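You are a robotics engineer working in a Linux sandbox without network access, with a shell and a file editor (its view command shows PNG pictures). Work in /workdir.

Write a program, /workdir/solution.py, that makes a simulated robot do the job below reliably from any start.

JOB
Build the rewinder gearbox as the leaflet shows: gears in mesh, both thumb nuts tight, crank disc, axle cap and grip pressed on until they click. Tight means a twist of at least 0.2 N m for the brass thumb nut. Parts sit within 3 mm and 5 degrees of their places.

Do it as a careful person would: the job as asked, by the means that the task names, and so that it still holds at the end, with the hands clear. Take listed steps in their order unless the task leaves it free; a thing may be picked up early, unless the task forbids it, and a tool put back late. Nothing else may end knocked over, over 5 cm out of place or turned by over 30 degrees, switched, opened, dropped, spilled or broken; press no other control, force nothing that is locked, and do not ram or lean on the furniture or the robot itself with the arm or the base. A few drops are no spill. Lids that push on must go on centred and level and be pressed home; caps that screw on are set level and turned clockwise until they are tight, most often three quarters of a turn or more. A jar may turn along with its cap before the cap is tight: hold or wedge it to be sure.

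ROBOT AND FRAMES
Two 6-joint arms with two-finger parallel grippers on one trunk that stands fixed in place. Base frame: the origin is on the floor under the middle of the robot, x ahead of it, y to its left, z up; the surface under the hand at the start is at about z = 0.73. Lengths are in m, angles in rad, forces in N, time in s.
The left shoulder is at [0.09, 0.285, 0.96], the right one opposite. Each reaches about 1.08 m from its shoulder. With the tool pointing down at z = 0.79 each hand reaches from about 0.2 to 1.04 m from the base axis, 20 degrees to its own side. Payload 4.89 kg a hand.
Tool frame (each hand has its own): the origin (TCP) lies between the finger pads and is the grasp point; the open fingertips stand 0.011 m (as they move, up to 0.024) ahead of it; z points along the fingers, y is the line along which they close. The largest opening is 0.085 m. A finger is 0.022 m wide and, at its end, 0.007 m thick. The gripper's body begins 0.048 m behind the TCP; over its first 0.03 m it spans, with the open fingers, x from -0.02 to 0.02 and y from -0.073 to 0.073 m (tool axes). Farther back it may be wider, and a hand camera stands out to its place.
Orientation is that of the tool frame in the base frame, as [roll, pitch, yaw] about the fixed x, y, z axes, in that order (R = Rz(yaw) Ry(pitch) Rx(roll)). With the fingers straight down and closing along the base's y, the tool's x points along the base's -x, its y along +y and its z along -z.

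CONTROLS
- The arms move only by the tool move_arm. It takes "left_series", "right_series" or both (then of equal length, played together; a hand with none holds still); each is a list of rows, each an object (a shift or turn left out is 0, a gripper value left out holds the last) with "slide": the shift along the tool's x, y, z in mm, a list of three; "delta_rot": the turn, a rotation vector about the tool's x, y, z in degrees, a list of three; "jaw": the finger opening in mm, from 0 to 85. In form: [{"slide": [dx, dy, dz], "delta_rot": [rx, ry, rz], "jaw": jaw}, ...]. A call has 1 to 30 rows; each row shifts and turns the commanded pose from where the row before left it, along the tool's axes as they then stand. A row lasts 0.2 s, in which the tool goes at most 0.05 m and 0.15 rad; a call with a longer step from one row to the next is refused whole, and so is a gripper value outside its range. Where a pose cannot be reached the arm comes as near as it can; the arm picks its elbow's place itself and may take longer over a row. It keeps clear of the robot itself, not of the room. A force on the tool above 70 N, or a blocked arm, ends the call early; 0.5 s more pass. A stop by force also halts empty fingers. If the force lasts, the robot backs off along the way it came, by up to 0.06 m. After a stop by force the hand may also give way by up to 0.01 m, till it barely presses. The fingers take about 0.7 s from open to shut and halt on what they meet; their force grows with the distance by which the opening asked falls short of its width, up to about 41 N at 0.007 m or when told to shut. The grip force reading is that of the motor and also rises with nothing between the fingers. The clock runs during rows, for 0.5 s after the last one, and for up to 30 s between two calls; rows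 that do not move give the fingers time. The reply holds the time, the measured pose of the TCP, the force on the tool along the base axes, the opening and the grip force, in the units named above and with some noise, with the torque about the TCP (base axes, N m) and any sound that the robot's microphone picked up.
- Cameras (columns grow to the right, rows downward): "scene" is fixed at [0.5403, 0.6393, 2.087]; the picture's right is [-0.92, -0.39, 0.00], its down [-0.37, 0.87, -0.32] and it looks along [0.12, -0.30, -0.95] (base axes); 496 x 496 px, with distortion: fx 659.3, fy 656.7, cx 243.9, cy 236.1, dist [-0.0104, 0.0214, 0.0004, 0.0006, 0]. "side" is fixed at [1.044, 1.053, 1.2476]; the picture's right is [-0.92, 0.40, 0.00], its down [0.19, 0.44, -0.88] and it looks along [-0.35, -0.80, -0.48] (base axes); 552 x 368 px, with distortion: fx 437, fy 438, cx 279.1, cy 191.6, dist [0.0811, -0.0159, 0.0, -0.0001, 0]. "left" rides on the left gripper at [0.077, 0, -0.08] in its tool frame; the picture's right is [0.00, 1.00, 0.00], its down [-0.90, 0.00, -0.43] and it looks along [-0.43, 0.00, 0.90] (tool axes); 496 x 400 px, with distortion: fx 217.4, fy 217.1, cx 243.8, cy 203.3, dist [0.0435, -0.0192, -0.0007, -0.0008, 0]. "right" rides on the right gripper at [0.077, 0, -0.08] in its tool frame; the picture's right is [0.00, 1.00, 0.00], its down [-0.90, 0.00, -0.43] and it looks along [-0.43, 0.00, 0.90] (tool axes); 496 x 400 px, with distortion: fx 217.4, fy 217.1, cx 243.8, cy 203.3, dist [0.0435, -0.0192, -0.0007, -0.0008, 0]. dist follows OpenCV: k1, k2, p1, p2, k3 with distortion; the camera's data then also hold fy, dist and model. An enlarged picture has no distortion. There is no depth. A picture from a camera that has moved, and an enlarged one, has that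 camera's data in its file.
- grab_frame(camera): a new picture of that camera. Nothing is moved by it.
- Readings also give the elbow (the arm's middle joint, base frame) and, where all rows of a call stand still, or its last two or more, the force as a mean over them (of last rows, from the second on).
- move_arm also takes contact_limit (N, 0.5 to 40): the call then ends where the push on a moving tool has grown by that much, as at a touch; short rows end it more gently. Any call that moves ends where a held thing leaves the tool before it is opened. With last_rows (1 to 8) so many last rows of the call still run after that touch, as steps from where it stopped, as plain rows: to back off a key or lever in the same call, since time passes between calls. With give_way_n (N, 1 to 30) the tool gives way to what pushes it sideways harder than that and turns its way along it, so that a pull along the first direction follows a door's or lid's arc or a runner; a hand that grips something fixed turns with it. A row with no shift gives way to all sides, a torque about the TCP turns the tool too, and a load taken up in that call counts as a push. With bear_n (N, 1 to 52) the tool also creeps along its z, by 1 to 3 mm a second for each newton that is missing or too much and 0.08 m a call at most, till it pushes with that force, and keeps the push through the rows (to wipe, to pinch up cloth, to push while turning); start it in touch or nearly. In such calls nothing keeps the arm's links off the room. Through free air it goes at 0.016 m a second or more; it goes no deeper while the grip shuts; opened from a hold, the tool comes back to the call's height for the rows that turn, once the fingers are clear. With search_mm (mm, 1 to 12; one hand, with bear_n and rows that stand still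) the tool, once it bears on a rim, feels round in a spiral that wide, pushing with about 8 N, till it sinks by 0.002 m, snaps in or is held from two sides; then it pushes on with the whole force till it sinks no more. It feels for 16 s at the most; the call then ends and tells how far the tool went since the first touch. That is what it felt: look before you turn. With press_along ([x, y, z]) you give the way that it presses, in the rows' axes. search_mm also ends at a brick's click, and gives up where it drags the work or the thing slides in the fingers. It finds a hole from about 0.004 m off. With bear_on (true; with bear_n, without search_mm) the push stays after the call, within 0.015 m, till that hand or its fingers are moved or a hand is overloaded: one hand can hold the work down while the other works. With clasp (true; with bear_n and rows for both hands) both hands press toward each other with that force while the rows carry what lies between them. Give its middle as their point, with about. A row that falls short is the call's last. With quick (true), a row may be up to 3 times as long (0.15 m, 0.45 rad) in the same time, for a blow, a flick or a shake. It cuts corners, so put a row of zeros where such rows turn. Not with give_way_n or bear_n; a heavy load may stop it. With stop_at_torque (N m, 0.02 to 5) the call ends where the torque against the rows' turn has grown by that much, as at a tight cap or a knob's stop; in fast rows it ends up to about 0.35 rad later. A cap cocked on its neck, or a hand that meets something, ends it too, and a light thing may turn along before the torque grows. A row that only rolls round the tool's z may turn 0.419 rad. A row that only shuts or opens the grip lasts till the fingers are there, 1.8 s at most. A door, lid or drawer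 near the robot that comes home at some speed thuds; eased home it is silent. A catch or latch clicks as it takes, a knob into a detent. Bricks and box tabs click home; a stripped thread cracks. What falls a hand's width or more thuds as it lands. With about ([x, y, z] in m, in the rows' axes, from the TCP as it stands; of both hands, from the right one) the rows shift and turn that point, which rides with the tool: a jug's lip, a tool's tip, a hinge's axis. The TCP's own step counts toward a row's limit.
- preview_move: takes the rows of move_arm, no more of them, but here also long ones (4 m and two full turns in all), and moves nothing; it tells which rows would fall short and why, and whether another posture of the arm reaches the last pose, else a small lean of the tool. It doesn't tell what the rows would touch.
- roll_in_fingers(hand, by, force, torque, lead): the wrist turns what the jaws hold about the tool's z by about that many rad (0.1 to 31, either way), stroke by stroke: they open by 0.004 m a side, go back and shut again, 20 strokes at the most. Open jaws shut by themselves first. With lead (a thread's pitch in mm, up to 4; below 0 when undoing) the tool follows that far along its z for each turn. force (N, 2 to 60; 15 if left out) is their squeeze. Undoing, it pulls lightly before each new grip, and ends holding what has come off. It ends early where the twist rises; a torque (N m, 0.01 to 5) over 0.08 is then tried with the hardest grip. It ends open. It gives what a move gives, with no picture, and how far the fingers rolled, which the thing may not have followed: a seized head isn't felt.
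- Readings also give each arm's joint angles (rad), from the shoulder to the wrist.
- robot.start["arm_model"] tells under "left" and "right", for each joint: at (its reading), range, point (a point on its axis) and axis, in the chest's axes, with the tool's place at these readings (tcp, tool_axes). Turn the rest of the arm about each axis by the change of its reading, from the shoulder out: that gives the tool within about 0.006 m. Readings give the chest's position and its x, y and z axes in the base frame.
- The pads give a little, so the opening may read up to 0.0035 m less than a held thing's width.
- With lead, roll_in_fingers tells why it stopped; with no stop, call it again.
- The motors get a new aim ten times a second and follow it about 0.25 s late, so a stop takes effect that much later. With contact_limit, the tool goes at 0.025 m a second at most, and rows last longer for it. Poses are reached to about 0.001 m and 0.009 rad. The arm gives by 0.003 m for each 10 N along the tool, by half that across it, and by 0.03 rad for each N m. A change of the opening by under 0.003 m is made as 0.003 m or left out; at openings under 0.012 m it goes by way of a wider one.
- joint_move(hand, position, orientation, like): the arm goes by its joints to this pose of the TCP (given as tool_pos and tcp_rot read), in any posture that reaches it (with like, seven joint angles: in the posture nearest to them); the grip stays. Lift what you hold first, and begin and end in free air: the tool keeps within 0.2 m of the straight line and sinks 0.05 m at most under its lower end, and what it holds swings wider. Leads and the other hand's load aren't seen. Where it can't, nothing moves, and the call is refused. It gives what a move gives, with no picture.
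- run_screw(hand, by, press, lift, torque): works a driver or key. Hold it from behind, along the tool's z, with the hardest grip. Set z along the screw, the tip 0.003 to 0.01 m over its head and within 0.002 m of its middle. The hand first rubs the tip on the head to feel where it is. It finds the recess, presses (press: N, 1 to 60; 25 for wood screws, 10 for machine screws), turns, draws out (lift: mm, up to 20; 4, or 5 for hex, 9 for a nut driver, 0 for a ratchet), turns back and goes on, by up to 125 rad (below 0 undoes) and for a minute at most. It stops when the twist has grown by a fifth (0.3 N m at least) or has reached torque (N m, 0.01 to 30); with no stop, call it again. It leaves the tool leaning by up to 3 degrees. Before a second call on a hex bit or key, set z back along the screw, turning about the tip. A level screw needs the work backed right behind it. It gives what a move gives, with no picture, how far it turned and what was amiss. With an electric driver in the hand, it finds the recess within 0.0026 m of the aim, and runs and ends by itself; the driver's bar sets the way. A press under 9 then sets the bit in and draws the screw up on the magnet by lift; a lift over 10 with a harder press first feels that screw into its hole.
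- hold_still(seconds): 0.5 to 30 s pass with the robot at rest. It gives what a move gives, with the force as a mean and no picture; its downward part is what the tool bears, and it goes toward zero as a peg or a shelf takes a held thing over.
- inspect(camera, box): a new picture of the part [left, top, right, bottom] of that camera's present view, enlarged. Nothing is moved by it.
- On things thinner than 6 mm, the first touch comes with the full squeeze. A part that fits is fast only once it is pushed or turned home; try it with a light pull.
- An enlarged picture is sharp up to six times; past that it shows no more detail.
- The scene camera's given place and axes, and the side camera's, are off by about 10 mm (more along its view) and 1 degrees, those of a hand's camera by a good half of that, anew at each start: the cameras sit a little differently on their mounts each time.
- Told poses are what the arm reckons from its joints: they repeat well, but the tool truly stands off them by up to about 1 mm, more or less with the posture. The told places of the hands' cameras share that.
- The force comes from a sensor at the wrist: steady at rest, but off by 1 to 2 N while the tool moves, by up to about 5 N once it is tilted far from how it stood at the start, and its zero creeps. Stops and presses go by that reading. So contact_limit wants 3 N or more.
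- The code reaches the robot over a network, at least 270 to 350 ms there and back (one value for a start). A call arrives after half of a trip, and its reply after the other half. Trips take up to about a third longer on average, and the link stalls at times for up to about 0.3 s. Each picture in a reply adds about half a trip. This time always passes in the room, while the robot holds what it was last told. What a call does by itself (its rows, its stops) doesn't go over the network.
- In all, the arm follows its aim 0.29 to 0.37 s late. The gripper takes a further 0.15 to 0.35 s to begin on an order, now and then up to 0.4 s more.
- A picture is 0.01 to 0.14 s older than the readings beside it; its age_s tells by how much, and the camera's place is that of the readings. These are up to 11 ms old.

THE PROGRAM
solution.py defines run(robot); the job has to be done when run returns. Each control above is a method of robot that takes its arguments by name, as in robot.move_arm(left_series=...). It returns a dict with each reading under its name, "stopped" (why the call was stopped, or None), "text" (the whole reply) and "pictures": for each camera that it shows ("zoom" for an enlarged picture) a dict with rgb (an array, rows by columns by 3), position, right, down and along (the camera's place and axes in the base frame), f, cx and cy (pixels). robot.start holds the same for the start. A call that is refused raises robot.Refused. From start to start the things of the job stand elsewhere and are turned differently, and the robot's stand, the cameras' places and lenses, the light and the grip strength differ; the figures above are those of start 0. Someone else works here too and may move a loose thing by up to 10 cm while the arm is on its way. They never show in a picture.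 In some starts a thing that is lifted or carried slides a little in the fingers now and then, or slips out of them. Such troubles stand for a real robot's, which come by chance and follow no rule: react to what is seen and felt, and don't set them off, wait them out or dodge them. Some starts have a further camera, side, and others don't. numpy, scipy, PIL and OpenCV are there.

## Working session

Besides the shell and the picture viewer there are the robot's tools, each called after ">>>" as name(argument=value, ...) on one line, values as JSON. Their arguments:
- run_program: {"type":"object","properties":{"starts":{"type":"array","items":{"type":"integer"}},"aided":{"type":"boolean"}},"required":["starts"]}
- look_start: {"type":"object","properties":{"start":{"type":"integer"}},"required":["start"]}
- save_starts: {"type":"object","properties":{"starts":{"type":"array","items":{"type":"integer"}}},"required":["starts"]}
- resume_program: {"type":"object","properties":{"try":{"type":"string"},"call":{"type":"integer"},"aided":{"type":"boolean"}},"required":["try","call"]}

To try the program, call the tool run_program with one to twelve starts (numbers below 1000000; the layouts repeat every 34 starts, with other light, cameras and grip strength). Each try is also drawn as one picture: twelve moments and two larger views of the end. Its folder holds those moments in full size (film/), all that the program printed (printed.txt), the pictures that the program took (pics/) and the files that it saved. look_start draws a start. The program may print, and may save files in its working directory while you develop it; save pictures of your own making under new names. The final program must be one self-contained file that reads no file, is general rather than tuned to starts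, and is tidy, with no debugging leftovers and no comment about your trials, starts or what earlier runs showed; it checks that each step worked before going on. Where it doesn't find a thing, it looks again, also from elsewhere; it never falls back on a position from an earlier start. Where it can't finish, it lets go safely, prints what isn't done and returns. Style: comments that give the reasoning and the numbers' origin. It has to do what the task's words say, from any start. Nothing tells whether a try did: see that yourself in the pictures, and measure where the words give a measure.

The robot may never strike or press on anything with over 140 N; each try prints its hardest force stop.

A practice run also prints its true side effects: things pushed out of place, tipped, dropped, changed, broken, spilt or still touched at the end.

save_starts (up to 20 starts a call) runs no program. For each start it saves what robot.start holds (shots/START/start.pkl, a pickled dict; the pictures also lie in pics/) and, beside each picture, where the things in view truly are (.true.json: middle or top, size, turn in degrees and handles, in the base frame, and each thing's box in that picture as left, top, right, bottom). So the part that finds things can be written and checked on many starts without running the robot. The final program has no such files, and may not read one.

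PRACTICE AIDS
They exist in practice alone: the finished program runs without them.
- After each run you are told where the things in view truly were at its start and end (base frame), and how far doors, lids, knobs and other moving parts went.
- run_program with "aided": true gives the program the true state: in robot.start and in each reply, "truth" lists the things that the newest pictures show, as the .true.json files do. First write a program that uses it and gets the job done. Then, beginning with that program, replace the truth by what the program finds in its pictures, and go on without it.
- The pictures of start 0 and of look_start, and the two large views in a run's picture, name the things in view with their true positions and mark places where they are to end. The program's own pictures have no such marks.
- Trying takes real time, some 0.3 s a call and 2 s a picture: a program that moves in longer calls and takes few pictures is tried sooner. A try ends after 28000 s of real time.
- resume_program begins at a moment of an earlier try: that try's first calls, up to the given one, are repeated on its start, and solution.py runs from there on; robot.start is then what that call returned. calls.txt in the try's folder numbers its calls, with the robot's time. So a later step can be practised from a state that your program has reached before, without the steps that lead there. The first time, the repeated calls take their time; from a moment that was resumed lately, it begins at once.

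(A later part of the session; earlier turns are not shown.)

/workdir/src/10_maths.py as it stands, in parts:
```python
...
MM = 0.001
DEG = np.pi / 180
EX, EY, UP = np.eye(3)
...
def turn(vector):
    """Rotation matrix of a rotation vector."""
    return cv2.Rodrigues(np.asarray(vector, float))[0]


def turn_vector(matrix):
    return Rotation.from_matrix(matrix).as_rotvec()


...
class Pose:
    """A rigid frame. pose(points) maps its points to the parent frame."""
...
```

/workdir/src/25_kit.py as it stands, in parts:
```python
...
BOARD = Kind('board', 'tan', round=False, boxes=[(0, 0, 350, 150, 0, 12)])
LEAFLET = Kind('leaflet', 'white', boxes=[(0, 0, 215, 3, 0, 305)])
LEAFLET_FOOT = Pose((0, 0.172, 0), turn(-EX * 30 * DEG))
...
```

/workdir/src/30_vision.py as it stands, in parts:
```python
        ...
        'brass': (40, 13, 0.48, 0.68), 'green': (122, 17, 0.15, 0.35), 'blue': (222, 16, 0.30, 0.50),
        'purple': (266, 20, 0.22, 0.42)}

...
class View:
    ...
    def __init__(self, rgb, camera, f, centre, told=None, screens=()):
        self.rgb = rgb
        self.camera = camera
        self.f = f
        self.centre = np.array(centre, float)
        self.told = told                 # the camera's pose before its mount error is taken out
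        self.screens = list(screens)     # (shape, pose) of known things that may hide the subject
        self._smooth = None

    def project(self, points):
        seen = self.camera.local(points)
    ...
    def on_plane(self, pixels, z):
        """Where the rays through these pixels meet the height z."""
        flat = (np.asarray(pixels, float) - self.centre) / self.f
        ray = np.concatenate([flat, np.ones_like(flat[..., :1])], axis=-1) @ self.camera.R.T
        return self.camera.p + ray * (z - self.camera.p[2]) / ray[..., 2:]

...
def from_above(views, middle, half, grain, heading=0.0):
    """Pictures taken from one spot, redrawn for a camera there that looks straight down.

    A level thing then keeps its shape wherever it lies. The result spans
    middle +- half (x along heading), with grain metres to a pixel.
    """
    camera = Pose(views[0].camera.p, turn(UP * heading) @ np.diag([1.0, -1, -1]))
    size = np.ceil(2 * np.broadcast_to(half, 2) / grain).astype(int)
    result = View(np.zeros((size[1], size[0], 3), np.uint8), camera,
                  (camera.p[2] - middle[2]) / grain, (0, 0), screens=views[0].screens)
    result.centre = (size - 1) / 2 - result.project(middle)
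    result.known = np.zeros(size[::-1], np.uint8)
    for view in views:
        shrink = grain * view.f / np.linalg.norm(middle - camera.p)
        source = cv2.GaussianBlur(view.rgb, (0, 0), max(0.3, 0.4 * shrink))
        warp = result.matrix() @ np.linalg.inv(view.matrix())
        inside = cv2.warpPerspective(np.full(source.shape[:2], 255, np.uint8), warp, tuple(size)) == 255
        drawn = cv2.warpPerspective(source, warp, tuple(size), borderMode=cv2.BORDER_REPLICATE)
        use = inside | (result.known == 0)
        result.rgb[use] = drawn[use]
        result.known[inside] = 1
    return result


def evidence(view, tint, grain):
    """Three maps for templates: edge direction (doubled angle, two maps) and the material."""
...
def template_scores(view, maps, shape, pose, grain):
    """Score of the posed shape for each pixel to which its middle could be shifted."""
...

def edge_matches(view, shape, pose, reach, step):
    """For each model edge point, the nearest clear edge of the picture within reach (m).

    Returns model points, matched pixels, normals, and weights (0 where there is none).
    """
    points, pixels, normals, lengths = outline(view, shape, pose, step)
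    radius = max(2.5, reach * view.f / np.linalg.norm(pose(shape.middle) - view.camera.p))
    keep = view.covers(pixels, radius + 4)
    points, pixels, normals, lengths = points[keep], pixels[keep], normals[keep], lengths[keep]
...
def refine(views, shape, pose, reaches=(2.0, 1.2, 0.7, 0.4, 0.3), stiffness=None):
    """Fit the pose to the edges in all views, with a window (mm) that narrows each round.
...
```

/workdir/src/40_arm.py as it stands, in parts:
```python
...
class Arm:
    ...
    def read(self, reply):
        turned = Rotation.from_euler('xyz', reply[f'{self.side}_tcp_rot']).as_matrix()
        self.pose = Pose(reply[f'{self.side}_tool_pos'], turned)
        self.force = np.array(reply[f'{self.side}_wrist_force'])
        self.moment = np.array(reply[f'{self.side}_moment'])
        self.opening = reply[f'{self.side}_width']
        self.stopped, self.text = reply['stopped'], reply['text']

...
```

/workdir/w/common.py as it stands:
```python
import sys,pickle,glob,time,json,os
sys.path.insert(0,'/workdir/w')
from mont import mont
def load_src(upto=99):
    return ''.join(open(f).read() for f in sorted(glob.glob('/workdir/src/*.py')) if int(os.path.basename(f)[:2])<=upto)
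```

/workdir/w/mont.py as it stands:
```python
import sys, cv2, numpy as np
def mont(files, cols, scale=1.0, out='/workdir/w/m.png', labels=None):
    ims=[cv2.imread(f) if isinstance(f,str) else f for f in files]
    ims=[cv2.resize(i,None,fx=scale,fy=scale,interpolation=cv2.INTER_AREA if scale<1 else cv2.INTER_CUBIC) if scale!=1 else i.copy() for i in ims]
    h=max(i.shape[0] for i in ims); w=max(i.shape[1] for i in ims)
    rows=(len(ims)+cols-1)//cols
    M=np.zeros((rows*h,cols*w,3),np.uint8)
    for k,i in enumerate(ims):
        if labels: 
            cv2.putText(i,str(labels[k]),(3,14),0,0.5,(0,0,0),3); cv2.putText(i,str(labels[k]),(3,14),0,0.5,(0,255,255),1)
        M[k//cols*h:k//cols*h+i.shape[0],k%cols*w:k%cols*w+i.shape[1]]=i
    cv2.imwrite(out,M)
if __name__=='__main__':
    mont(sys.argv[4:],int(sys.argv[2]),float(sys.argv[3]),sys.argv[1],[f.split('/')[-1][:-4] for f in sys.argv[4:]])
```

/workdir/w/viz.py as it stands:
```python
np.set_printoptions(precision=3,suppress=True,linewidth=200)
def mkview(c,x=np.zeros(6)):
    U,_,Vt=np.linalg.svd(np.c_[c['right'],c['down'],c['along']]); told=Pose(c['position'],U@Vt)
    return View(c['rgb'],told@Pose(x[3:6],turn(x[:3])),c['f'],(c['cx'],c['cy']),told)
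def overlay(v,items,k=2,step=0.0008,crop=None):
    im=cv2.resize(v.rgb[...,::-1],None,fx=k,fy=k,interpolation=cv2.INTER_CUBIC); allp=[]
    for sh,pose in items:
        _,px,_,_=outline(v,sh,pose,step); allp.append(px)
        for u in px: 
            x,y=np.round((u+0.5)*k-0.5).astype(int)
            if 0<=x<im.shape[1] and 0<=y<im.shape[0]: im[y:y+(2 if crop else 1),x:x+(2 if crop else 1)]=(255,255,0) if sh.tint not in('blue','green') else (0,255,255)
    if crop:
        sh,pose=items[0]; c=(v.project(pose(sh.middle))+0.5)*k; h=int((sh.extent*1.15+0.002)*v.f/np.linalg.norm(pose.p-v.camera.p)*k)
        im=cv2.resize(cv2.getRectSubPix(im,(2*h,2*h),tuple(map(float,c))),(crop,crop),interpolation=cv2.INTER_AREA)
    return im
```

>>> run_program(starts=[1,2,4,9,16,19,22,23,24,27,28,30], aided=true)

```text
start 1: the program ran to its end; ended at 55 s after 41 calls; force stops 0; side effects: none; picture: runs/008_start1/film.png
truly, at the start (base frame, m): gearbox base middle [0.907, 0.083, 0.777], turned -135.0 degrees; train gear middle [1.016, 0.385, 0.76], turned 156.0 degrees; short gear spacer middle [0.892, 0.164, 0.746], turned -154.0 degrees; train gear middle [1.068, 0.107, 0.755], turned 44.0 degrees; medium gear spacer middle [0.792, 0.264, 0.739], turned 134.0 degrees; train gear middle [1.102, 0.324, 0.75], turned 89.0 degrees; tall gear spacer middle [0.927, 0.32, 0.755], turned -122.0 degrees; train gear middle [0.87, 0.337, 0.743], turned -125.0 degrees; gearbox pillar middle [0.852, -0.145, 0.761], turned -92.0 degrees; gearbox pillar middle [0.798, -0.231, 0.749], turned -92.0 degrees; gearbox bridge middle [0.815, 0.153, 0.754], turned -135.0 degrees; brass thumb nut middle [0.737, 0.227, 0.737], turned 168.0 degrees; brass thumb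 nut middle [0.702, -0.206, 0.748], turned 68.0 degrees; crank disc middle [0.638, 0.037, 0.756], turned -2.0 degrees; axle cap middle [0.591, -0.081, 0.749], turned -120.0 degrees; crank grip middle [0.805, -0.097, 0.748], turned 52.0 degrees
truly, at the end (base frame, m): gearbox base middle [0.907, 0.083, 0.777], turned -135.0 degrees; train gear middle [1.016, 0.385, 0.76], turned 156.0 degrees; short gear spacer middle [0.892, 0.164, 0.746], turned -154.0 degrees; train gear middle [1.068, 0.107, 0.755], turned 44.0 degrees; medium gear spacer middle [0.792, 0.264, 0.739], turned 134.0 degrees; train gear middle [1.102, 0.324, 0.75], turned 89.0 degrees; tall gear spacer middle [0.927, 0.32, 0.755], turned -122.0 degrees; train gear middle [0.87, 0.337, 0.743], turned -125.0 degrees; gearbox pillar middle [0.852, -0.145, 0.761], turned -92.0 degrees; gearbox pillar middle [0.798, -0.231, 0.749], turned -92.0 degrees; gearbox bridge middle [0.815, 0.153, 0.754], turned -135.0 degrees; brass thumb nut middle [0.737, 0.227, 0.737], turned 168.0 degrees; brass thumb nut middle [0.702, -0.206, 0.748], turned 68.0 degrees; crank disc middle [0.638, 0.037, 0.756], turned -2.0 degrees; axle cap middle [0.591, -0.081, 0.749], turned -120.0 degrees; crank grip middle [0.805, -0.097, 0.748], turned 52.0 degrees

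start 2: the program ran to its end; ended at 51 s after 40 calls; force stops 0; side effects: none; picture: runs/008_start2/film.png
truly, at the start (base frame, m): gearbox base middle [0.785, 0.27, 0.777], turned 30.0 degrees; train gear middle [1.041, 0.478, 0.76], turned -7.0 degrees; short gear spacer middle [0.692, 0.526, 0.734], turned 107.0 degrees; train gear middle [0.972, 0.356, 0.755], turned -120.0 degrees; medium gear spacer middle [0.739, 0.558, 0.739], turned 64.0 degrees; train gear middle [0.919, 0.634, 0.751], turned 117.0 degrees; tall gear spacer middle [0.734, 0.477, 0.755], turned 31.0 degrees; train gear middle [0.656, 0.472, 0.743], turned -66.0 degrees; gearbox pillar middle [0.693, 0.071, 0.761], turned 154.0 degrees; gearbox pillar middle [0.658, -0.03, 0.738], turned 40.0 degrees; gearbox bridge middle [0.674, 0.366, 0.754], turned -135.0 degrees; brass thumb nut middle [0.556, 0.262, 0.748], turned 133.0 degrees; brass thumb nut middle [0.485, 0.164, 0.748], turned 96.0 degrees; crank disc middle [0.506, 0.221, 0.756], turned -139.0 degrees; axle cap middle [0.555, 0.118, 0.749], turned -68.0 degrees; crank grip middle [0.447, 0.146, 0.748], turned -6.0 degrees
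truly, at the end (base frame, m): gearbox base middle [0.785, 0.27, 0.777], turned 30.0 degrees; train gear middle [1.041, 0.478, 0.76], turned -7.0 degrees; short gear spacer middle [0.692, 0.526, 0.734], turned 107.0 degrees; train gear middle [0.972, 0.356, 0.755], turned -120.0 degrees; medium gear spacer middle [0.739, 0.558, 0.739], turned 64.0 degrees; train gear middle [0.919, 0.634, 0.751], turned 117.0 degrees; tall gear spacer middle [0.734, 0.477, 0.755], turned 31.0 degrees; train gear middle [0.656, 0.472, 0.743], turned -66.0 degrees; gearbox pillar middle [0.693, 0.071, 0.761], turned 154.0 degrees; gearbox pillar middle [0.658, -0.03, 0.738], turned 40.0 degrees; gearbox bridge middle [0.674, 0.366, 0.754], turned -135.0 degrees; brass thumb nut middle [0.556, 0.262, 0.748], turned 133.0 degrees; brass thumb nut middle [0.485, 0.164, 0.748], turned 96.0 degrees; crank disc middle [0.506, 0.221, 0.756], turned -139.0 degrees; axle cap middle [0.555, 0.118, 0.749], turned -68.0 degrees; crank grip middle [0.447, 0.146, 0.748], turned -6.0 degrees

start 4: the program ran to its end; ended at 58 s after 44 calls; force stops 0; side effects: none; picture: runs/008_start4/film.png
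truly, at the start (base frame, m): gearbox base middle [0.766, 0.295, 0.777], turned -135.0 degrees; train gear middle [1.037, 0.496, 0.76], turned -36.0 degrees; short gear spacer middle [0.782, 0.549, 0.746], turned -73.0 degrees; train gear middle [0.861, 0.26, 0.755], turned 9.0 degrees; medium gear spacer middle [0.823, 0.605, 0.737], turned -135.0 degrees; train gear middle [0.989, 0.609, 0.739], turned -168.0 degrees; tall gear spacer middle [0.769, 0.585, 0.743], turned 96.0 degrees; train gear middle [0.902, 0.458, 0.755], turned -29.0 degrees; gearbox pillar middle [0.675, 0.104, 0.761], turned 138.0 degrees; gearbox pillar middle [0.648, 0.054, 0.761], turned -102.0 degrees; gearbox bridge middle [0.674, 0.366, 0.754], turned -135.0 degrees; brass thumb nut middle [0.623, 0.211, 0.748], turned 20.0 degrees; brass thumb nut middle [0.518, 0.259, 0.748], turned 168.0 degrees; crank disc middle [0.562, 0.17, 0.756], turned 122.0 degrees; axle cap middle [0.541, 0.006, 0.737], turned 9.0 degrees; crank grip middle [0.467, 0.078, 0.736], turned -31.0 degrees
truly, at the end (base frame, m): gearbox base middle [0.766, 0.295, 0.777], turned -135.0 degrees; train gear middle [1.037, 0.496, 0.76], turned -36.0 degrees; short gear spacer middle [0.782, 0.549, 0.746], turned -73.0 degrees; train gear middle [0.861, 0.26, 0.755], turned 9.0 degrees; medium gear spacer middle [0.823, 0.605, 0.737], turned -135.0 degrees; train gear middle [0.989, 0.609, 0.739], turned -168.0 degrees; tall gear spacer middle [0.769, 0.585, 0.743], turned 96.0 degrees; train gear middle [0.902, 0.458, 0.755], turned -29.0 degrees; gearbox pillar middle [0.675, 0.104, 0.761], turned 138.0 degrees; gearbox pillar middle [0.648, 0.054, 0.761], turned -102.0 degrees; gearbox bridge middle [0.674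, 0.366, 0.754], turned -135.0 degrees; brass thumb nut middle [0.623, 0.211, 0.748], turned 20.0 degrees; brass thumb nut middle [0.518, 0.259, 0.748], turned 168.0 degrees; crank disc middle [0.562, 0.17, 0.756], turned 122.0 degrees; axle cap middle [0.541, 0.006, 0.737], turned 9.0 degrees; crank grip middle [0.467, 0.078, 0.736], turned -31.0 degrees

start 9: the program ran to its end; ended at 54 s after 41 calls; force stops 0; side effects: none; picture: runs/008_start9/film.png
truly, at the start (base frame, m): gearbox base middle [0.877, 0.215, 0.777], turned -160.0 degrees; train gear middle [1.018, 0.44, 0.76], turned 62.0 degrees; short gear spacer middle [0.95, 0.45, 0.746], turned 53.0 degrees; train gear middle [1.037, 0.296, 0.755], turned -157.0 degrees; medium gear spacer middle [0.82, 0.314, 0.751], turned 70.0 degrees; train gear middle [0.988, 0.577, 0.748], turned -150.0 degrees; tall gear spacer middle [0.75, 0.433, 0.743], turned -166.0 degrees; train gear middle [0.801, 0.465, 0.749], turned -151.0 degrees; gearbox pillar middle [0.812, 0.047, 0.761], turned -170.0 degrees; gearbox pillar middle [0.675, -0.091, 0.761], turned -85.0 degrees; gearbox bridge middle [0.745, 0.295, 0.754], turned -135.0 degrees; brass thumb nut middle [0.658, 0.158, 0.748], turned 82.0 degrees; brass thumb nut middle [0.566, -0.029, 0.737], turned -49.0 degrees; crank disc middle [0.648, -0.032, 0.756], turned 128.0 degrees; axle cap middle [0.597, -0.074, 0.737], turned -4.0 degrees; crank grip middle [0.562, 0.135, 0.748], turned -4.0 degrees
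truly, at the end (base frame, m): gearbox base middle [0.877, 0.215, 0.777], turned -160.0 degrees; train gear middle [1.018, 0.44, 0.76], turned 62.0 degrees; short gear spacer middle [0.95, 0.45, 0.746], turned 53.0 degrees; train gear middle [1.037, 0.296, 0.755], turned -157.0 degrees; medium gear spacer middle [0.82, 0.314, 0.751], turned 70.0 degrees; train gear middle [0.988, 0.577, 0.748], turned -150.0 degrees; tall gear spacer middle [0.75, 0.433, 0.743], turned -166.0 degrees; train gear middle [0.801, 0.465, 0.749], turned -151.0 degrees; gearbox pillar middle [0.812, 0.047, 0.761], turned -170.0 degrees; gearbox pillar middle [0.675, -0.091, 0.761], turned -85.0 degrees; gearbox bridge middle [0.745, 0.295, 0.754], turned -135.0 degrees; brass thumb nut middle [0.658, 0.158, 0.748], turned 82.0 degrees; brass thumb nut middle [0.566, -0.029, 0.737], turned -49.0 degrees; crank disc middle [0.648, -0.032, 0.756], turned 128.0 degrees; axle cap middle [0.597, -0.074, 0.737], turned -4.0 degrees; crank grip middle [0.562, 0.135, 0.748], turned -4.0 degrees

start 16: the program ran to its end; ended at 52 s after 40 calls; force stops 0; side effects: none; picture: runs/008_start16/film.png
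truly, at the start (base frame, m): gearbox base middle [0.773, 0.301, 0.777], turned -135.0 degrees; train gear middle [1.063, 0.454, 0.76], turned 158.0 degrees; short gear spacer middle [0.813, 0.561, 0.735], turned -96.0 degrees; train gear middle [0.931, 0.272, 0.755], turned 127.0 degrees; medium gear spacer middle [0.756, 0.479, 0.739], turned -124.0 degrees; train gear middle [0.869, 0.599, 0.745], turned 36.0 degrees; tall gear spacer middle [0.776, 0.544, 0.743], turned -86.0 degrees; train gear middle [0.919, 0.397, 0.755], turned 122.0 degrees; gearbox pillar middle [0.89, 0.196, 0.761], turned 88.0 degrees; gearbox pillar middle [0.705, 0.012, 0.761], turned 171.0 degrees; gearbox bridge middle [0.709, 0.33, 0.754], turned -135.0 degrees; brass thumb nut middle [0.684, 0.129, 0.748], turned -135.0 degrees; brass thumb nut middle [0.483, 0.103, 0.748], turned -126.0 degrees; crank disc middle [0.504, 0.194, 0.756], turned -92.0 degrees; axle cap middle [0.576, 0.004, 0.749], turned -25.0 degrees; crank grip middle [0.613, 0.106, 0.748], turned 35.0 degrees
truly, at the end (base frame, m): gearbox base middle [0.773, 0.301, 0.777], turned -135.0 degrees; train gear middle [1.063, 0.454, 0.76], turned 158.0 degrees; short gear spacer middle [0.813, 0.561, 0.735], turned -96.0 degrees; train gear middle [0.931, 0.272, 0.755], turned 127.0 degrees; medium gear spacer middle [0.756, 0.479, 0.739], turned -124.0 degrees; train gear middle [0.869, 0.599, 0.745], turned 36.0 degrees; tall gear spacer middle [0.776, 0.544, 0.743], turned -86.0 degrees; train gear middle [0.919, 0.397, 0.755], turned 122.0 degrees; gearbox pillar middle [0.89, 0.196, 0.761], turned 88.0 degrees; gearbox pillar middle [0.705, 0.012, 0.761], turned 171.0 degrees; gearbox bridge middle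 [0.709, 0.33, 0.754], turned -135.0 degrees; brass thumb nut middle [0.684, 0.129, 0.748], turned -135.0 degrees; brass thumb nut middle [0.483, 0.103, 0.748], turned -126.0 degrees; crank disc middle [0.504, 0.194, 0.756], turned -92.0 degrees; axle cap middle [0.576, 0.004, 0.749], turned -25.0 degrees; crank grip middle [0.613, 0.106, 0.748], turned 35.0 degrees

start 19: the program ran to its end; ended at 56 s after 41 calls; force stops 0; side effects: none; picture: runs/008_start19/film.png
truly, at the start (base frame, m): gearbox base middle [0.801, 0.26, 0.777], turned -135.0 degrees; train gear middle [1.065, 0.434, 0.76], turned -70.0 degrees; short gear spacer middle [0.81, 0.38, 0.746], turned -163.0 degrees; train gear middle [1.012, 0.353, 0.755], turned -117.0 degrees; medium gear spacer middle [0.866, 0.579, 0.737], turned -135.0 degrees; train gear middle [1.008, 0.513, 0.75], turned 28.0 degrees; tall gear spacer middle [0.769, 0.486, 0.743], turned -28.0 degrees; train gear middle [0.846, 0.433, 0.755], turned -86.0 degrees; gearbox pillar middle [0.762, 0.061, 0.761], turned 174.0 degrees; gearbox pillar middle [0.663, -0.016, 0.761], turned 51.0 degrees; gearbox bridge middle [0.709, 0.33, 0.754], turned -135.0 degrees; brass thumb nut middle [0.614, 0.324, 0.742], turned 5.0 degrees; brass thumb nut middle [0.47, 0.116, 0.748], turned 156.0 degrees; crank disc middle [0.543, 0.023, 0.756], turned -10.0 degrees; axle cap middle [0.561, 0.216, 0.749], turned -147.0 degrees; crank grip middle [0.592, 0.136, 0.748], turned 20.0 degrees
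truly, at the end (base frame, m): gearbox base middle [0.801, 0.26, 0.777], turned -135.0 degrees; train gear middle [1.065, 0.434, 0.76], turned -70.0 degrees; short gear spacer middle [0.81, 0.38, 0.746], turned -163.0 degrees; train gear middle [1.012, 0.353, 0.755], turned -117.0 degrees; medium gear spacer middle [0.866, 0.579, 0.737], turned -135.0 degrees; train gear middle [1.008, 0.513, 0.75], turned 28.0 degrees; tall gear spacer middle [0.769, 0.486, 0.743], turned -28.0 degrees; train gear middle [0.846, 0.433, 0.755], turned -86.0 degrees; gearbox pillar middle [0.762, 0.061, 0.761], turned 174.0 degrees; gearbox pillar middle [0.663, -0.016, 0.761], turned 51.0 degrees; gearbox bridge middle [0.709, 0.33, 0.754], turned -135.0 degrees; brass thumb nut middle [0.614, 0.324, 0.742], turned 5.0 degrees; brass thumb nut middle [0.47, 0.116, 0.748], turned 156.0 degrees; crank disc middle [0.543, 0.023, 0.756], turned -10.0 degrees; axle cap middle [0.561, 0.216, 0.749], turned -147.0 degrees; crank grip middle [0.592, 0.136, 0.748], turned 20.0 degrees

start 22: the program ran to its end; ended at 52 s after 41 calls; force stops 0; side effects: none; picture: runs/008_start22/film.png
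truly, at the start (base frame, m): gearbox base middle [0.837, 0.224, 0.777], turned -135.0 degrees; train gear middle [1.103, 0.502, 0.748], turned -168.0 degrees; short gear spacer middle [0.821, 0.469, 0.734], turned -163.0 degrees; train gear middle [1.016, 0.286, 0.755], turned -162.0 degrees; medium gear spacer middle [0.776, 0.387, 0.751], turned -47.0 degrees; train gear middle [0.923, 0.549, 0.751], turned 99.0 degrees; tall gear spacer middle [0.837, 0.306, 0.755], turned -11.0 degrees; train gear middle [0.759, 0.45, 0.743], turned 127.0 degrees; gearbox pillar middle [0.83, 0.122, 0.761], turned -42.0 degrees; gearbox pillar middle [0.693, -0.068, 0.761], turned 114.0 degrees; gearbox bridge middle [0.745, 0.295, 0.754], turned -135.0 degrees; brass thumb nut middle [0.652, 0.35, 0.737], turned -43.0 degrees; brass thumb nut middle [0.615, -0.061, 0.742], turned -49.0 degrees; crank disc middle [0.566, 0.134, 0.756], turned 69.0 degrees; axle cap middle [0.526, 0.017, 0.737], turned 32.0 degrees; crank grip middle [0.642, 0.05, 0.748], turned -30.0 degrees
truly, at the end (base frame, m): gearbox base middle [0.837, 0.224, 0.777], turned -135.0 degrees; train gear middle [1.103, 0.502, 0.748], turned -168.0 degrees; short gear spacer middle [0.821, 0.469, 0.734], turned -163.0 degrees; train gear middle [1.016, 0.286, 0.755], turned -162.0 degrees; medium gear spacer middle [0.776, 0.387, 0.751], turned -47.0 degrees; train gear middle [0.923, 0.549, 0.751], turned 99.0 degrees; tall gear spacer middle [0.837, 0.306, 0.755], turned -11.0 degrees; train gear middle [0.759, 0.45, 0.743], turned 127.0 degrees; gearbox pillar middle [0.83, 0.122, 0.761], turned -42.0 degrees; gearbox pillar middle [0.693, -0.068, 0.761], turned 114.0 degrees; gearbox bridge middle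 [0.745, 0.295, 0.754], turned -135.0 degrees; brass thumb nut middle [0.652, 0.35, 0.737], turned -43.0 degrees; brass thumb nut middle [0.615, -0.061, 0.742], turned -49.0 degrees; crank disc middle [0.566, 0.134, 0.756], turned 69.0 degrees; axle cap middle [0.526, 0.017, 0.737], turned 32.0 degrees; crank grip middle [0.642, 0.05, 0.748], turned -30.0 degrees

start 23: the program ran to its end; ended at 53 s after 40 calls; force stops 0; side effects: none; picture: runs/008_start23/film.png
truly, at the start (base frame, m): gearbox base middle [0.871, 0.205, 0.777], turned 64.0 degrees; train gear middle [1.093, 0.482, 0.756], turned -106.0 degrees; short gear spacer middle [0.832, 0.4, 0.746], turned 48.0 degrees; train gear middle [1.022, 0.317, 0.755], turned -135.0 degrees; medium gear spacer middle [0.873, 0.491, 0.751], turned -56.0 degrees; train gear middle [0.909, 0.543, 0.75], turned 52.0 degrees; tall gear spacer middle [0.914, 0.456, 0.755], turned -133.0 degrees; train gear middle [0.989, 0.452, 0.755], turned -20.0 degrees; gearbox pillar middle [0.779, -0.007, 0.761], turned -155.0 degrees; gearbox pillar middle [0.681, -0.086, 0.761], turned -44.0 degrees; gearbox bridge middle [0.745, 0.295, 0.754], turned -135.0 degrees; brass thumb nut middle [0.735, 0.071, 0.748], turned -115.0 degrees; brass thumb nut middle [0.575, -0.046, 0.737], turned 136.0 degrees; crank disc middle [0.633, 0.148, 0.756], turned -6.0 degrees; axle cap middle [0.653, -0.043, 0.749], turned -132.0 degrees; crank grip middle [0.625, -0.024, 0.748], turned 4.0 degrees
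truly, at the end (base frame, m): gearbox base middle [0.871, 0.205, 0.777], turned 64.0 degrees; train gear middle [1.093, 0.482, 0.756], turned -106.0 degrees; short gear spacer middle [0.832, 0.4, 0.746], turned 48.0 degrees; train gear middle [1.022, 0.317, 0.755], turned -135.0 degrees; medium gear spacer middle [0.873, 0.491, 0.751], turned -56.0 degrees; train gear middle [0.909, 0.543, 0.75], turned 52.0 degrees; tall gear spacer middle [0.914, 0.456, 0.755], turned -133.0 degrees; train gear middle [0.989, 0.452, 0.755], turned -20.0 degrees; gearbox pillar middle [0.779, -0.007, 0.761], turned -155.0 degrees; gearbox pillar middle [0.681, -0.086, 0.761], turned -44.0 degrees; gearbox bridge middle [0.745, 0.295, 0.754], turned -135.0 degrees; brass thumb nut middle [0.735, 0.071, 0.748], turned -115.0 degrees; brass thumb nut middle [0.575, -0.046, 0.737], turned 136.0 degrees; crank disc middle [0.633, 0.148, 0.756], turned -6.0 degrees; axle cap middle [0.653, -0.043, 0.749], turned -132.0 degrees; crank grip middle [0.625, -0.024, 0.748], turned 4.0 degrees

start 24: the program ran to its end; ended at 51 s after 40 calls; force stops 0; side effects: none; picture: runs/008_start24/film.png
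truly, at the start (base frame, m): gearbox base middle [0.73, 0.401, 0.777], turned -135.0 degrees; train gear middle [1.025, 0.644, 0.748], turned -155.0 degrees; short gear spacer middle [0.726, 0.682, 0.734], turned -57.0 degrees; train gear middle [0.781, 0.334, 0.755], turned 141.0 degrees; medium gear spacer middle [0.778, 0.668, 0.751], turned 176.0 degrees; train gear middle [0.907, 0.681, 0.75], turned -52.0 degrees; tall gear spacer middle [0.609, 0.568, 0.743], turned -136.0 degrees; train gear middle [0.849, 0.561, 0.756], turned -135.0 degrees; gearbox pillar middle [0.873, 0.446, 0.761], turned 153.0 degrees; gearbox pillar middle [0.522, 0.081, 0.738], turned -52.0 degrees; gearbox bridge middle [0.639, 0.472, 0.754], turned -135.0 degrees; brass thumb nut middle [0.634, 0.279, 0.748], turned -167.0 degrees; brass thumb nut middle [0.394, 0.272, 0.748], turned 130.0 degrees; crank disc middle [0.447, 0.346, 0.756], turned 21.0 degrees; axle cap middle [0.508, 0.223, 0.749], turned -63.0 degrees; crank grip middle [0.462, 0.146, 0.736], turned 83.0 degrees
truly, at the end (base frame, m): gearbox base middle [0.73, 0.401, 0.777], turned -135.0 degrees; train gear middle [1.025, 0.644, 0.748], turned -155.0 degrees; short gear spacer middle [0.726, 0.682, 0.734], turned -57.0 degrees; train gear middle [0.781, 0.334, 0.755], turned 141.0 degrees; medium gear spacer middle [0.778, 0.668, 0.751], turned 176.0 degrees; train gear middle [0.907, 0.681, 0.75], turned -52.0 degrees; tall gear spacer middle [0.609, 0.568, 0.743], turned -136.0 degrees; train gear middle [0.849, 0.561, 0.756], turned -135.0 degrees; gearbox pillar middle [0.873, 0.446, 0.761], turned 153.0 degrees; gearbox pillar middle [0.522, 0.081, 0.738], turned -52.0 degrees; gearbox bridge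 middle [0.639, 0.472, 0.754], turned -135.0 degrees; brass thumb nut middle [0.634, 0.279, 0.748], turned -167.0 degrees; brass thumb nut middle [0.394, 0.272, 0.748], turned 130.0 degrees; crank disc middle [0.447, 0.346, 0.756], turned 21.0 degrees; axle cap middle [0.508, 0.223, 0.749], turned -63.0 degrees; crank grip middle [0.462, 0.146, 0.736], turned 83.0 degrees

start 27: the program ran to its end; ended at 52 s after 40 calls; force stops 0; side effects: none; picture: runs/008_start27/film.png
truly, at the start (base frame, m): gearbox base middle [0.73, 0.33, 0.777], turned -135.0 degrees; train gear middle [1.01, 0.564, 0.756], turned 30.0 degrees; short gear spacer middle [0.784, 0.476, 0.746], turned -49.0 degrees; train gear middle [0.875, 0.34, 0.755], turned -35.0 degrees; medium gear spacer middle [0.675, 0.558, 0.739], turned 6.0 degrees; train gear middle [0.903, 0.664, 0.748], turned 19.0 degrees; tall gear spacer middle [0.636, 0.528, 0.743], turned -157.0 degrees; train gear middle [0.81, 0.627, 0.756], turned 116.0 degrees; gearbox pillar middle [0.69, 0.163, 0.761], turned -115.0 degrees; gearbox pillar middle [0.609, 0.09, 0.761], turned -61.0 degrees; gearbox bridge middle [0.639, 0.401, 0.754], turned -135.0 degrees; brass thumb nut middle [0.658, 0.348, 0.748], turned 28.0 degrees; brass thumb nut middle [0.492, 0.27, 0.748], turned 80.0 degrees; crank disc middle [0.429, 0.125, 0.753], turned 8.0 degrees; axle cap middle [0.505, 0.013, 0.736], turned 106.0 degrees; crank grip middle [0.538, 0.07, 0.748], turned 55.0 degrees
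truly, at the end (base frame, m): gearbox base middle [0.73, 0.33, 0.777], turned -135.0 degrees; train gear middle [1.01, 0.564, 0.756], turned 30.0 degrees; short gear spacer middle [0.784, 0.476, 0.746], turned -49.0 degrees; train gear middle [0.875, 0.34, 0.755], turned -35.0 degrees; medium gear spacer middle [0.675, 0.558, 0.739], turned 6.0 degrees; train gear middle [0.903, 0.664, 0.748], turned 19.0 degrees; tall gear spacer middle [0.636, 0.528, 0.743], turned -157.0 degrees; train gear middle [0.81, 0.627, 0.756], turned 116.0 degrees; gearbox pillar middle [0.69, 0.163, 0.761], turned -115.0 degrees; gearbox pillar middle [0.609, 0.09, 0.761], turned -61.0 degrees; gearbox bridge middle [0.639, 0.401, 0.754], turned -135.0 degrees; brass thumb nut middle [0.658, 0.348, 0.748], turned 28.0 degrees; brass thumb nut middle [0.492, 0.27, 0.748], turned 80.0 degrees; crank disc middle [0.429, 0.125, 0.753], turned 8.0 degrees; axle cap middle [0.505, 0.013, 0.736], turned 106.0 degrees; crank grip middle [0.538, 0.07, 0.748], turned 55.0 degrees

start 28: the program ran to its end; ended at 56 s after 41 calls; force stops 0; side effects: none; picture: runs/008_start28/film.png
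truly, at the start (base frame, m): gearbox base middle [0.73, 0.33, 0.777], turned -135.0 degrees; train gear middle [0.901, 0.639, 0.76], turned -143.0 degrees; short gear spacer middle [0.686, 0.548, 0.734], turned -18.0 degrees; train gear middle [0.955, 0.41, 0.755], turned 59.0 degrees; medium gear spacer middle [0.806, 0.629, 0.751], turned -15.0 degrees; train gear middle [1.013, 0.548, 0.75], turned 102.0 degrees; tall gear spacer middle [0.784, 0.657, 0.743], turned 38.0 degrees; train gear middle [0.839, 0.467, 0.755], turned 6.0 degrees; gearbox pillar middle [0.756, 0.25, 0.761], turned -136.0 degrees; gearbox pillar middle [0.572, 0.064, 0.761], turned -84.0 degrees; gearbox bridge middle [0.639, 0.401, 0.754], turned -135.0 degrees; brass thumb nut middle [0.611, 0.304, 0.748], turned 72.0 degrees; brass thumb nut middle [0.473, 0.05, 0.737], turned 79.0 degrees; crank disc middle [0.413, 0.18, 0.756], turned 149.0 degrees; axle cap middle [0.551, 0.172, 0.749], turned -10.0 degrees; crank grip middle [0.511, 0.281, 0.748], turned 39.0 degrees
truly, at the end (base frame, m): gearbox base middle [0.73, 0.33, 0.777], turned -135.0 degrees; train gear middle [0.901, 0.639, 0.76], turned -143.0 degrees; short gear spacer middle [0.686, 0.548, 0.734], turned -18.0 degrees; train gear middle [0.955, 0.41, 0.755], turned 59.0 degrees; medium gear spacer middle [0.806, 0.629, 0.751], turned -15.0 degrees; train gear middle [1.013, 0.548, 0.75], turned 102.0 degrees; tall gear spacer middle [0.784, 0.657, 0.743], turned 38.0 degrees; train gear middle [0.839, 0.467, 0.755], turned 6.0 degrees; gearbox pillar middle [0.756, 0.25, 0.761], turned -136.0 degrees; gearbox pillar middle [0.572, 0.064, 0.761], turned -84.0 degrees; gearbox bridge middle [0.639, 0.401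, 0.754], turned -135.0 degrees; brass thumb nut middle [0.611, 0.304, 0.748], turned 72.0 degrees; brass thumb nut middle [0.473, 0.05, 0.737], turned 79.0 degrees; crank disc middle [0.413, 0.18, 0.756], turned 149.0 degrees; axle cap middle [0.551, 0.172, 0.749], turned -10.0 degrees; crank grip middle [0.511, 0.281, 0.748], turned 39.0 degrees

start 30: the program ran to its end; ended at 54 s after 40 calls; force stops 0; side effects: none; picture: runs/008_start30/film.png
truly, at the start (base frame, m): gearbox base middle [0.742, 0.385, 0.777], turned -123.0 degrees; train gear middle [1.026, 0.552, 0.76], turned 36.0 degrees; short gear spacer middle [0.861, 0.59, 0.746], turned -132.0 degrees; train gear middle [0.856, 0.334, 0.755], turned -84.0 degrees; medium gear spacer middle [0.757, 0.585, 0.751], turned -143.0 degrees; train gear middle [0.912, 0.658, 0.75], turned -20.0 degrees; tall gear spacer middle [0.808, 0.638, 0.755], turned -102.0 degrees; train gear middle [0.884, 0.526, 0.756], turned -135.0 degrees; gearbox pillar middle [0.829, 0.262, 0.761], turned -86.0 degrees; gearbox pillar middle [0.626, 0.098, 0.761], turned -48.0 degrees; gearbox bridge middle [0.674, 0.436, 0.754], turned -135.0 degrees; brass thumb nut middle [0.639, 0.46, 0.748], turned 26.0 degrees; brass thumb nut middle [0.612, 0.141, 0.748], turned -88.0 degrees; crank disc middle [0.471, 0.247, 0.756], turned 65.0 degrees; axle cap middle [0.49, 0.32, 0.749], turned 24.0 degrees; crank grip middle [0.492, 0.126, 0.736], turned -36.0 degrees
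truly, at the end (base frame, m): gearbox base middle [0.742, 0.385, 0.777], turned -123.0 degrees; train gear middle [1.026, 0.552, 0.76], turned 36.0 degrees; short gear spacer middle [0.861, 0.59, 0.746], turned -132.0 degrees; train gear middle [0.856, 0.334, 0.755], turned -84.0 degrees; medium gear spacer middle [0.757, 0.585, 0.751], turned -143.0 degrees; train gear middle [0.912, 0.658, 0.75], turned -20.0 degrees; tall gear spacer middle [0.808, 0.638, 0.755], turned -102.0 degrees; train gear middle [0.884, 0.526, 0.756], turned -135.0 degrees; gearbox pillar middle [0.829, 0.262, 0.761], turned -86.0 degrees; gearbox pillar middle [0.626, 0.098, 0.761], turned -48.0 degrees; gearbox bridge middle [0.674, 0.436, 0.754], turned -135.0 degrees; brass thumb nut middle [0.639, 0.46, 0.748], turned 26.0 degrees; brass thumb nut middle [0.612, 0.141, 0.748], turned -88.0 degrees; crank disc middle [0.471, 0.247, 0.756], turned 65.0 degrees; axle cap middle [0.49, 0.32, 0.749], turned 24.0 degrees; crank grip middle [0.492, 0.126, 0.736], turned -36.0 degrees
```

```bash
cd /workdir; ls runs; df -h /workdir | tail -1
```

```text
003_start25
004_start25
005_start25
006_start33
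006_start6
007_start6
008_start1
008_start16
008_start19
008_start2
008_start22
008_start23
008_start24
008_start27
008_start28
008_start30
008_start4
008_start9
/dev/vda        252G  2.0G   80G   3% /
```

```bash
cd /workdir; rm -rf runs/003* runs/005* runs/006_start6; python3 - <<'E'
import re
s=open('src/30_vision.py').read()
s=s.replace("""        'purple': (266, 20, 0.22, 0.42)}""","""        'purple': (266, 20, 0.22, 0.42), 'tan': (42, 22, 0.08, 0.2)}""")
s=s.replace("""        self._smooth = None

    def project""","""        self.known = np.ones(rgb.shape[:2], np.uint8)
        self._smooth = None

    def project""")
s=s.replace("""    result.known = np.zeros(size[::-1], np.uint8)
""","""    result.known[:] = 0
""")
s=s.replace("""cv2.warpPerspective(np.full(source.shape[:2], 255, np.uint8), warp, tuple(size)) == 255""","""cv2.warpPerspective(255 * view.known, warp, tuple(size)) == 255""")
s=s.replace('''def edge_matches(''','''def scan(view, shape, rotations, middle, half, heading=0.0, keep=4):
    """The best (score, pose) pairs of the shape in one view, with its middle at the height of middle."""
    grain = np.clip(shape.extent / 22, 0.7 * MM, 4 * MM)
    flat = from_above([view], middle, np.add(half, 1.3 * shape.extent), grain, heading)
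    maps = evidence(flat, shape.tint, grain)
    scores = np.array([template_scores(flat, maps, shape, Pose(middle - R @ shape.middle, R), grain)
                       for R in rotations])
    best = scores.max(axis=0)
    rows, columns = np.nonzero((best == cv2.dilate(best, np.ones((9, 9)))) & (best > 0))
    places = flat.on_plane(np.c_[columns, rows], middle[2])
    inside = (np.abs((places - middle) @ turn(UP * heading))[:, :2] <= half).all(axis=1)
    found = []
    for k in np.argsort(np.where(inside, -best[rows, columns], np.inf))[:min(keep, inside.sum())]:
        R = rotations[scores[:, rows[k], columns[k]].argmax()]
        found.append((best[rows[k], columns[k]], Pose(places[k] - R @ shape.middle, R)))
    return found


def edge_matches(''')
open('src/30_vision.py','w').write(s)
E
cat > w/b1.py <<'E'
from common import *
exec(load_src(40)); exec(open('w/viz.py').read())
S=[1,2,4,9,16,19,22,23,24,27,28,30]
def spins(step,end=360): return [turn(UP*a*DEG) for a in np.arange(0,end,step)]
def held(shift=(0,0,0),tilt=(0,0,0)): return np.diag(np.r_[shift,np.array(tilt)*0.1**2]).astype(float)
FLAT=held((0,0,1e4),(1e4,1e4,0))
def board(L):
    v=mkview(L['full']); mid=v.on_plane(v.centre,0.736)
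    C=scan(v,BOARD,spins(2,180),mid,(0.3,0.3),keep=2)
    F=[refine([v],BOARD,p,(16,10,6,4,3,2)) for _,p in C]
    return v,C,max(F,key=lambda f:f.score)
if __name__=='__main__':
  ims=[]
  for s in S:
    L=pickle.load(open(f'runs/008_start{s}/log.pkl','rb')); t0=time.time()
    v,C,f=board(L)
    print(s,[round(c[0]) for c in C],f.pose.p*1000,turn_vector(f.pose.R)/DEG,'%.2f %.2f %.1fs'%(f.share,f.colour,time.time()-t0))
    ims.append(overlay(v,[(BOARD,f.pose),(LEAFLET,(f.pose@Pose(R=turn(UP*np.pi*(f.pose.R[0,1]<0))))@LEAFLET_FOOT)],1,0.006))
  mont(ims,4,1,'w/m.png')
E
python3 w/b1.py
```

```text
1 [2189, 1523] [895.024 102.443 731.001] [ 1.387 -0.407 44.808] 0.68 0.77 2.0s
2 [1847, 1217] [752.722 312.408 729.822] [ 3.239 -0.16  45.016] 0.64 0.80 1.8s
4 [2525, 1385] [747.207 293.009 721.128] [-0.486  1.466 44.328] 0.74 0.85 1.7s
9 [1933, 1129] [830.804 233.574 726.021] [-1.969  2.664 44.723] 0.74 0.86 1.7s
16 [1872, 1056] [796.882 281.099 735.488] [-0.918 -0.541 44.676] 0.63 0.59 1.8s
19 [1799, 949] [782.433 244.693 715.931] [-0.407  2.377 44.831] 0.60 0.86 1.8s
22 [1939, 1225] [810.792 234.274 731.749] [ 1.339 -0.117 44.386] 0.64 0.81 1.8s
23 [2177, 1471] [831.199 246.806 728.448] [ 0.451  0.941 44.271] 0.78 0.87 1.7s
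24 [2642, 1732] [715.126 426.497 729.61 ] [ 1.193  1.107 44.772] 0.77 0.83 1.7s
27 [1816, 1067] [705.869 348.911 723.905] [ 0.1    2.544 42.899] 0.65 0.78 1.6s
28 [1859, 1252] [719.104 340.555 716.657] [-1.895  0.967 44.515] 0.78 0.68 1.8s
30 [1833, 1046] [768.762 375.171 731.037] [ 0.435 -0.819 44.659] 0.63 0.86 1.9s
```

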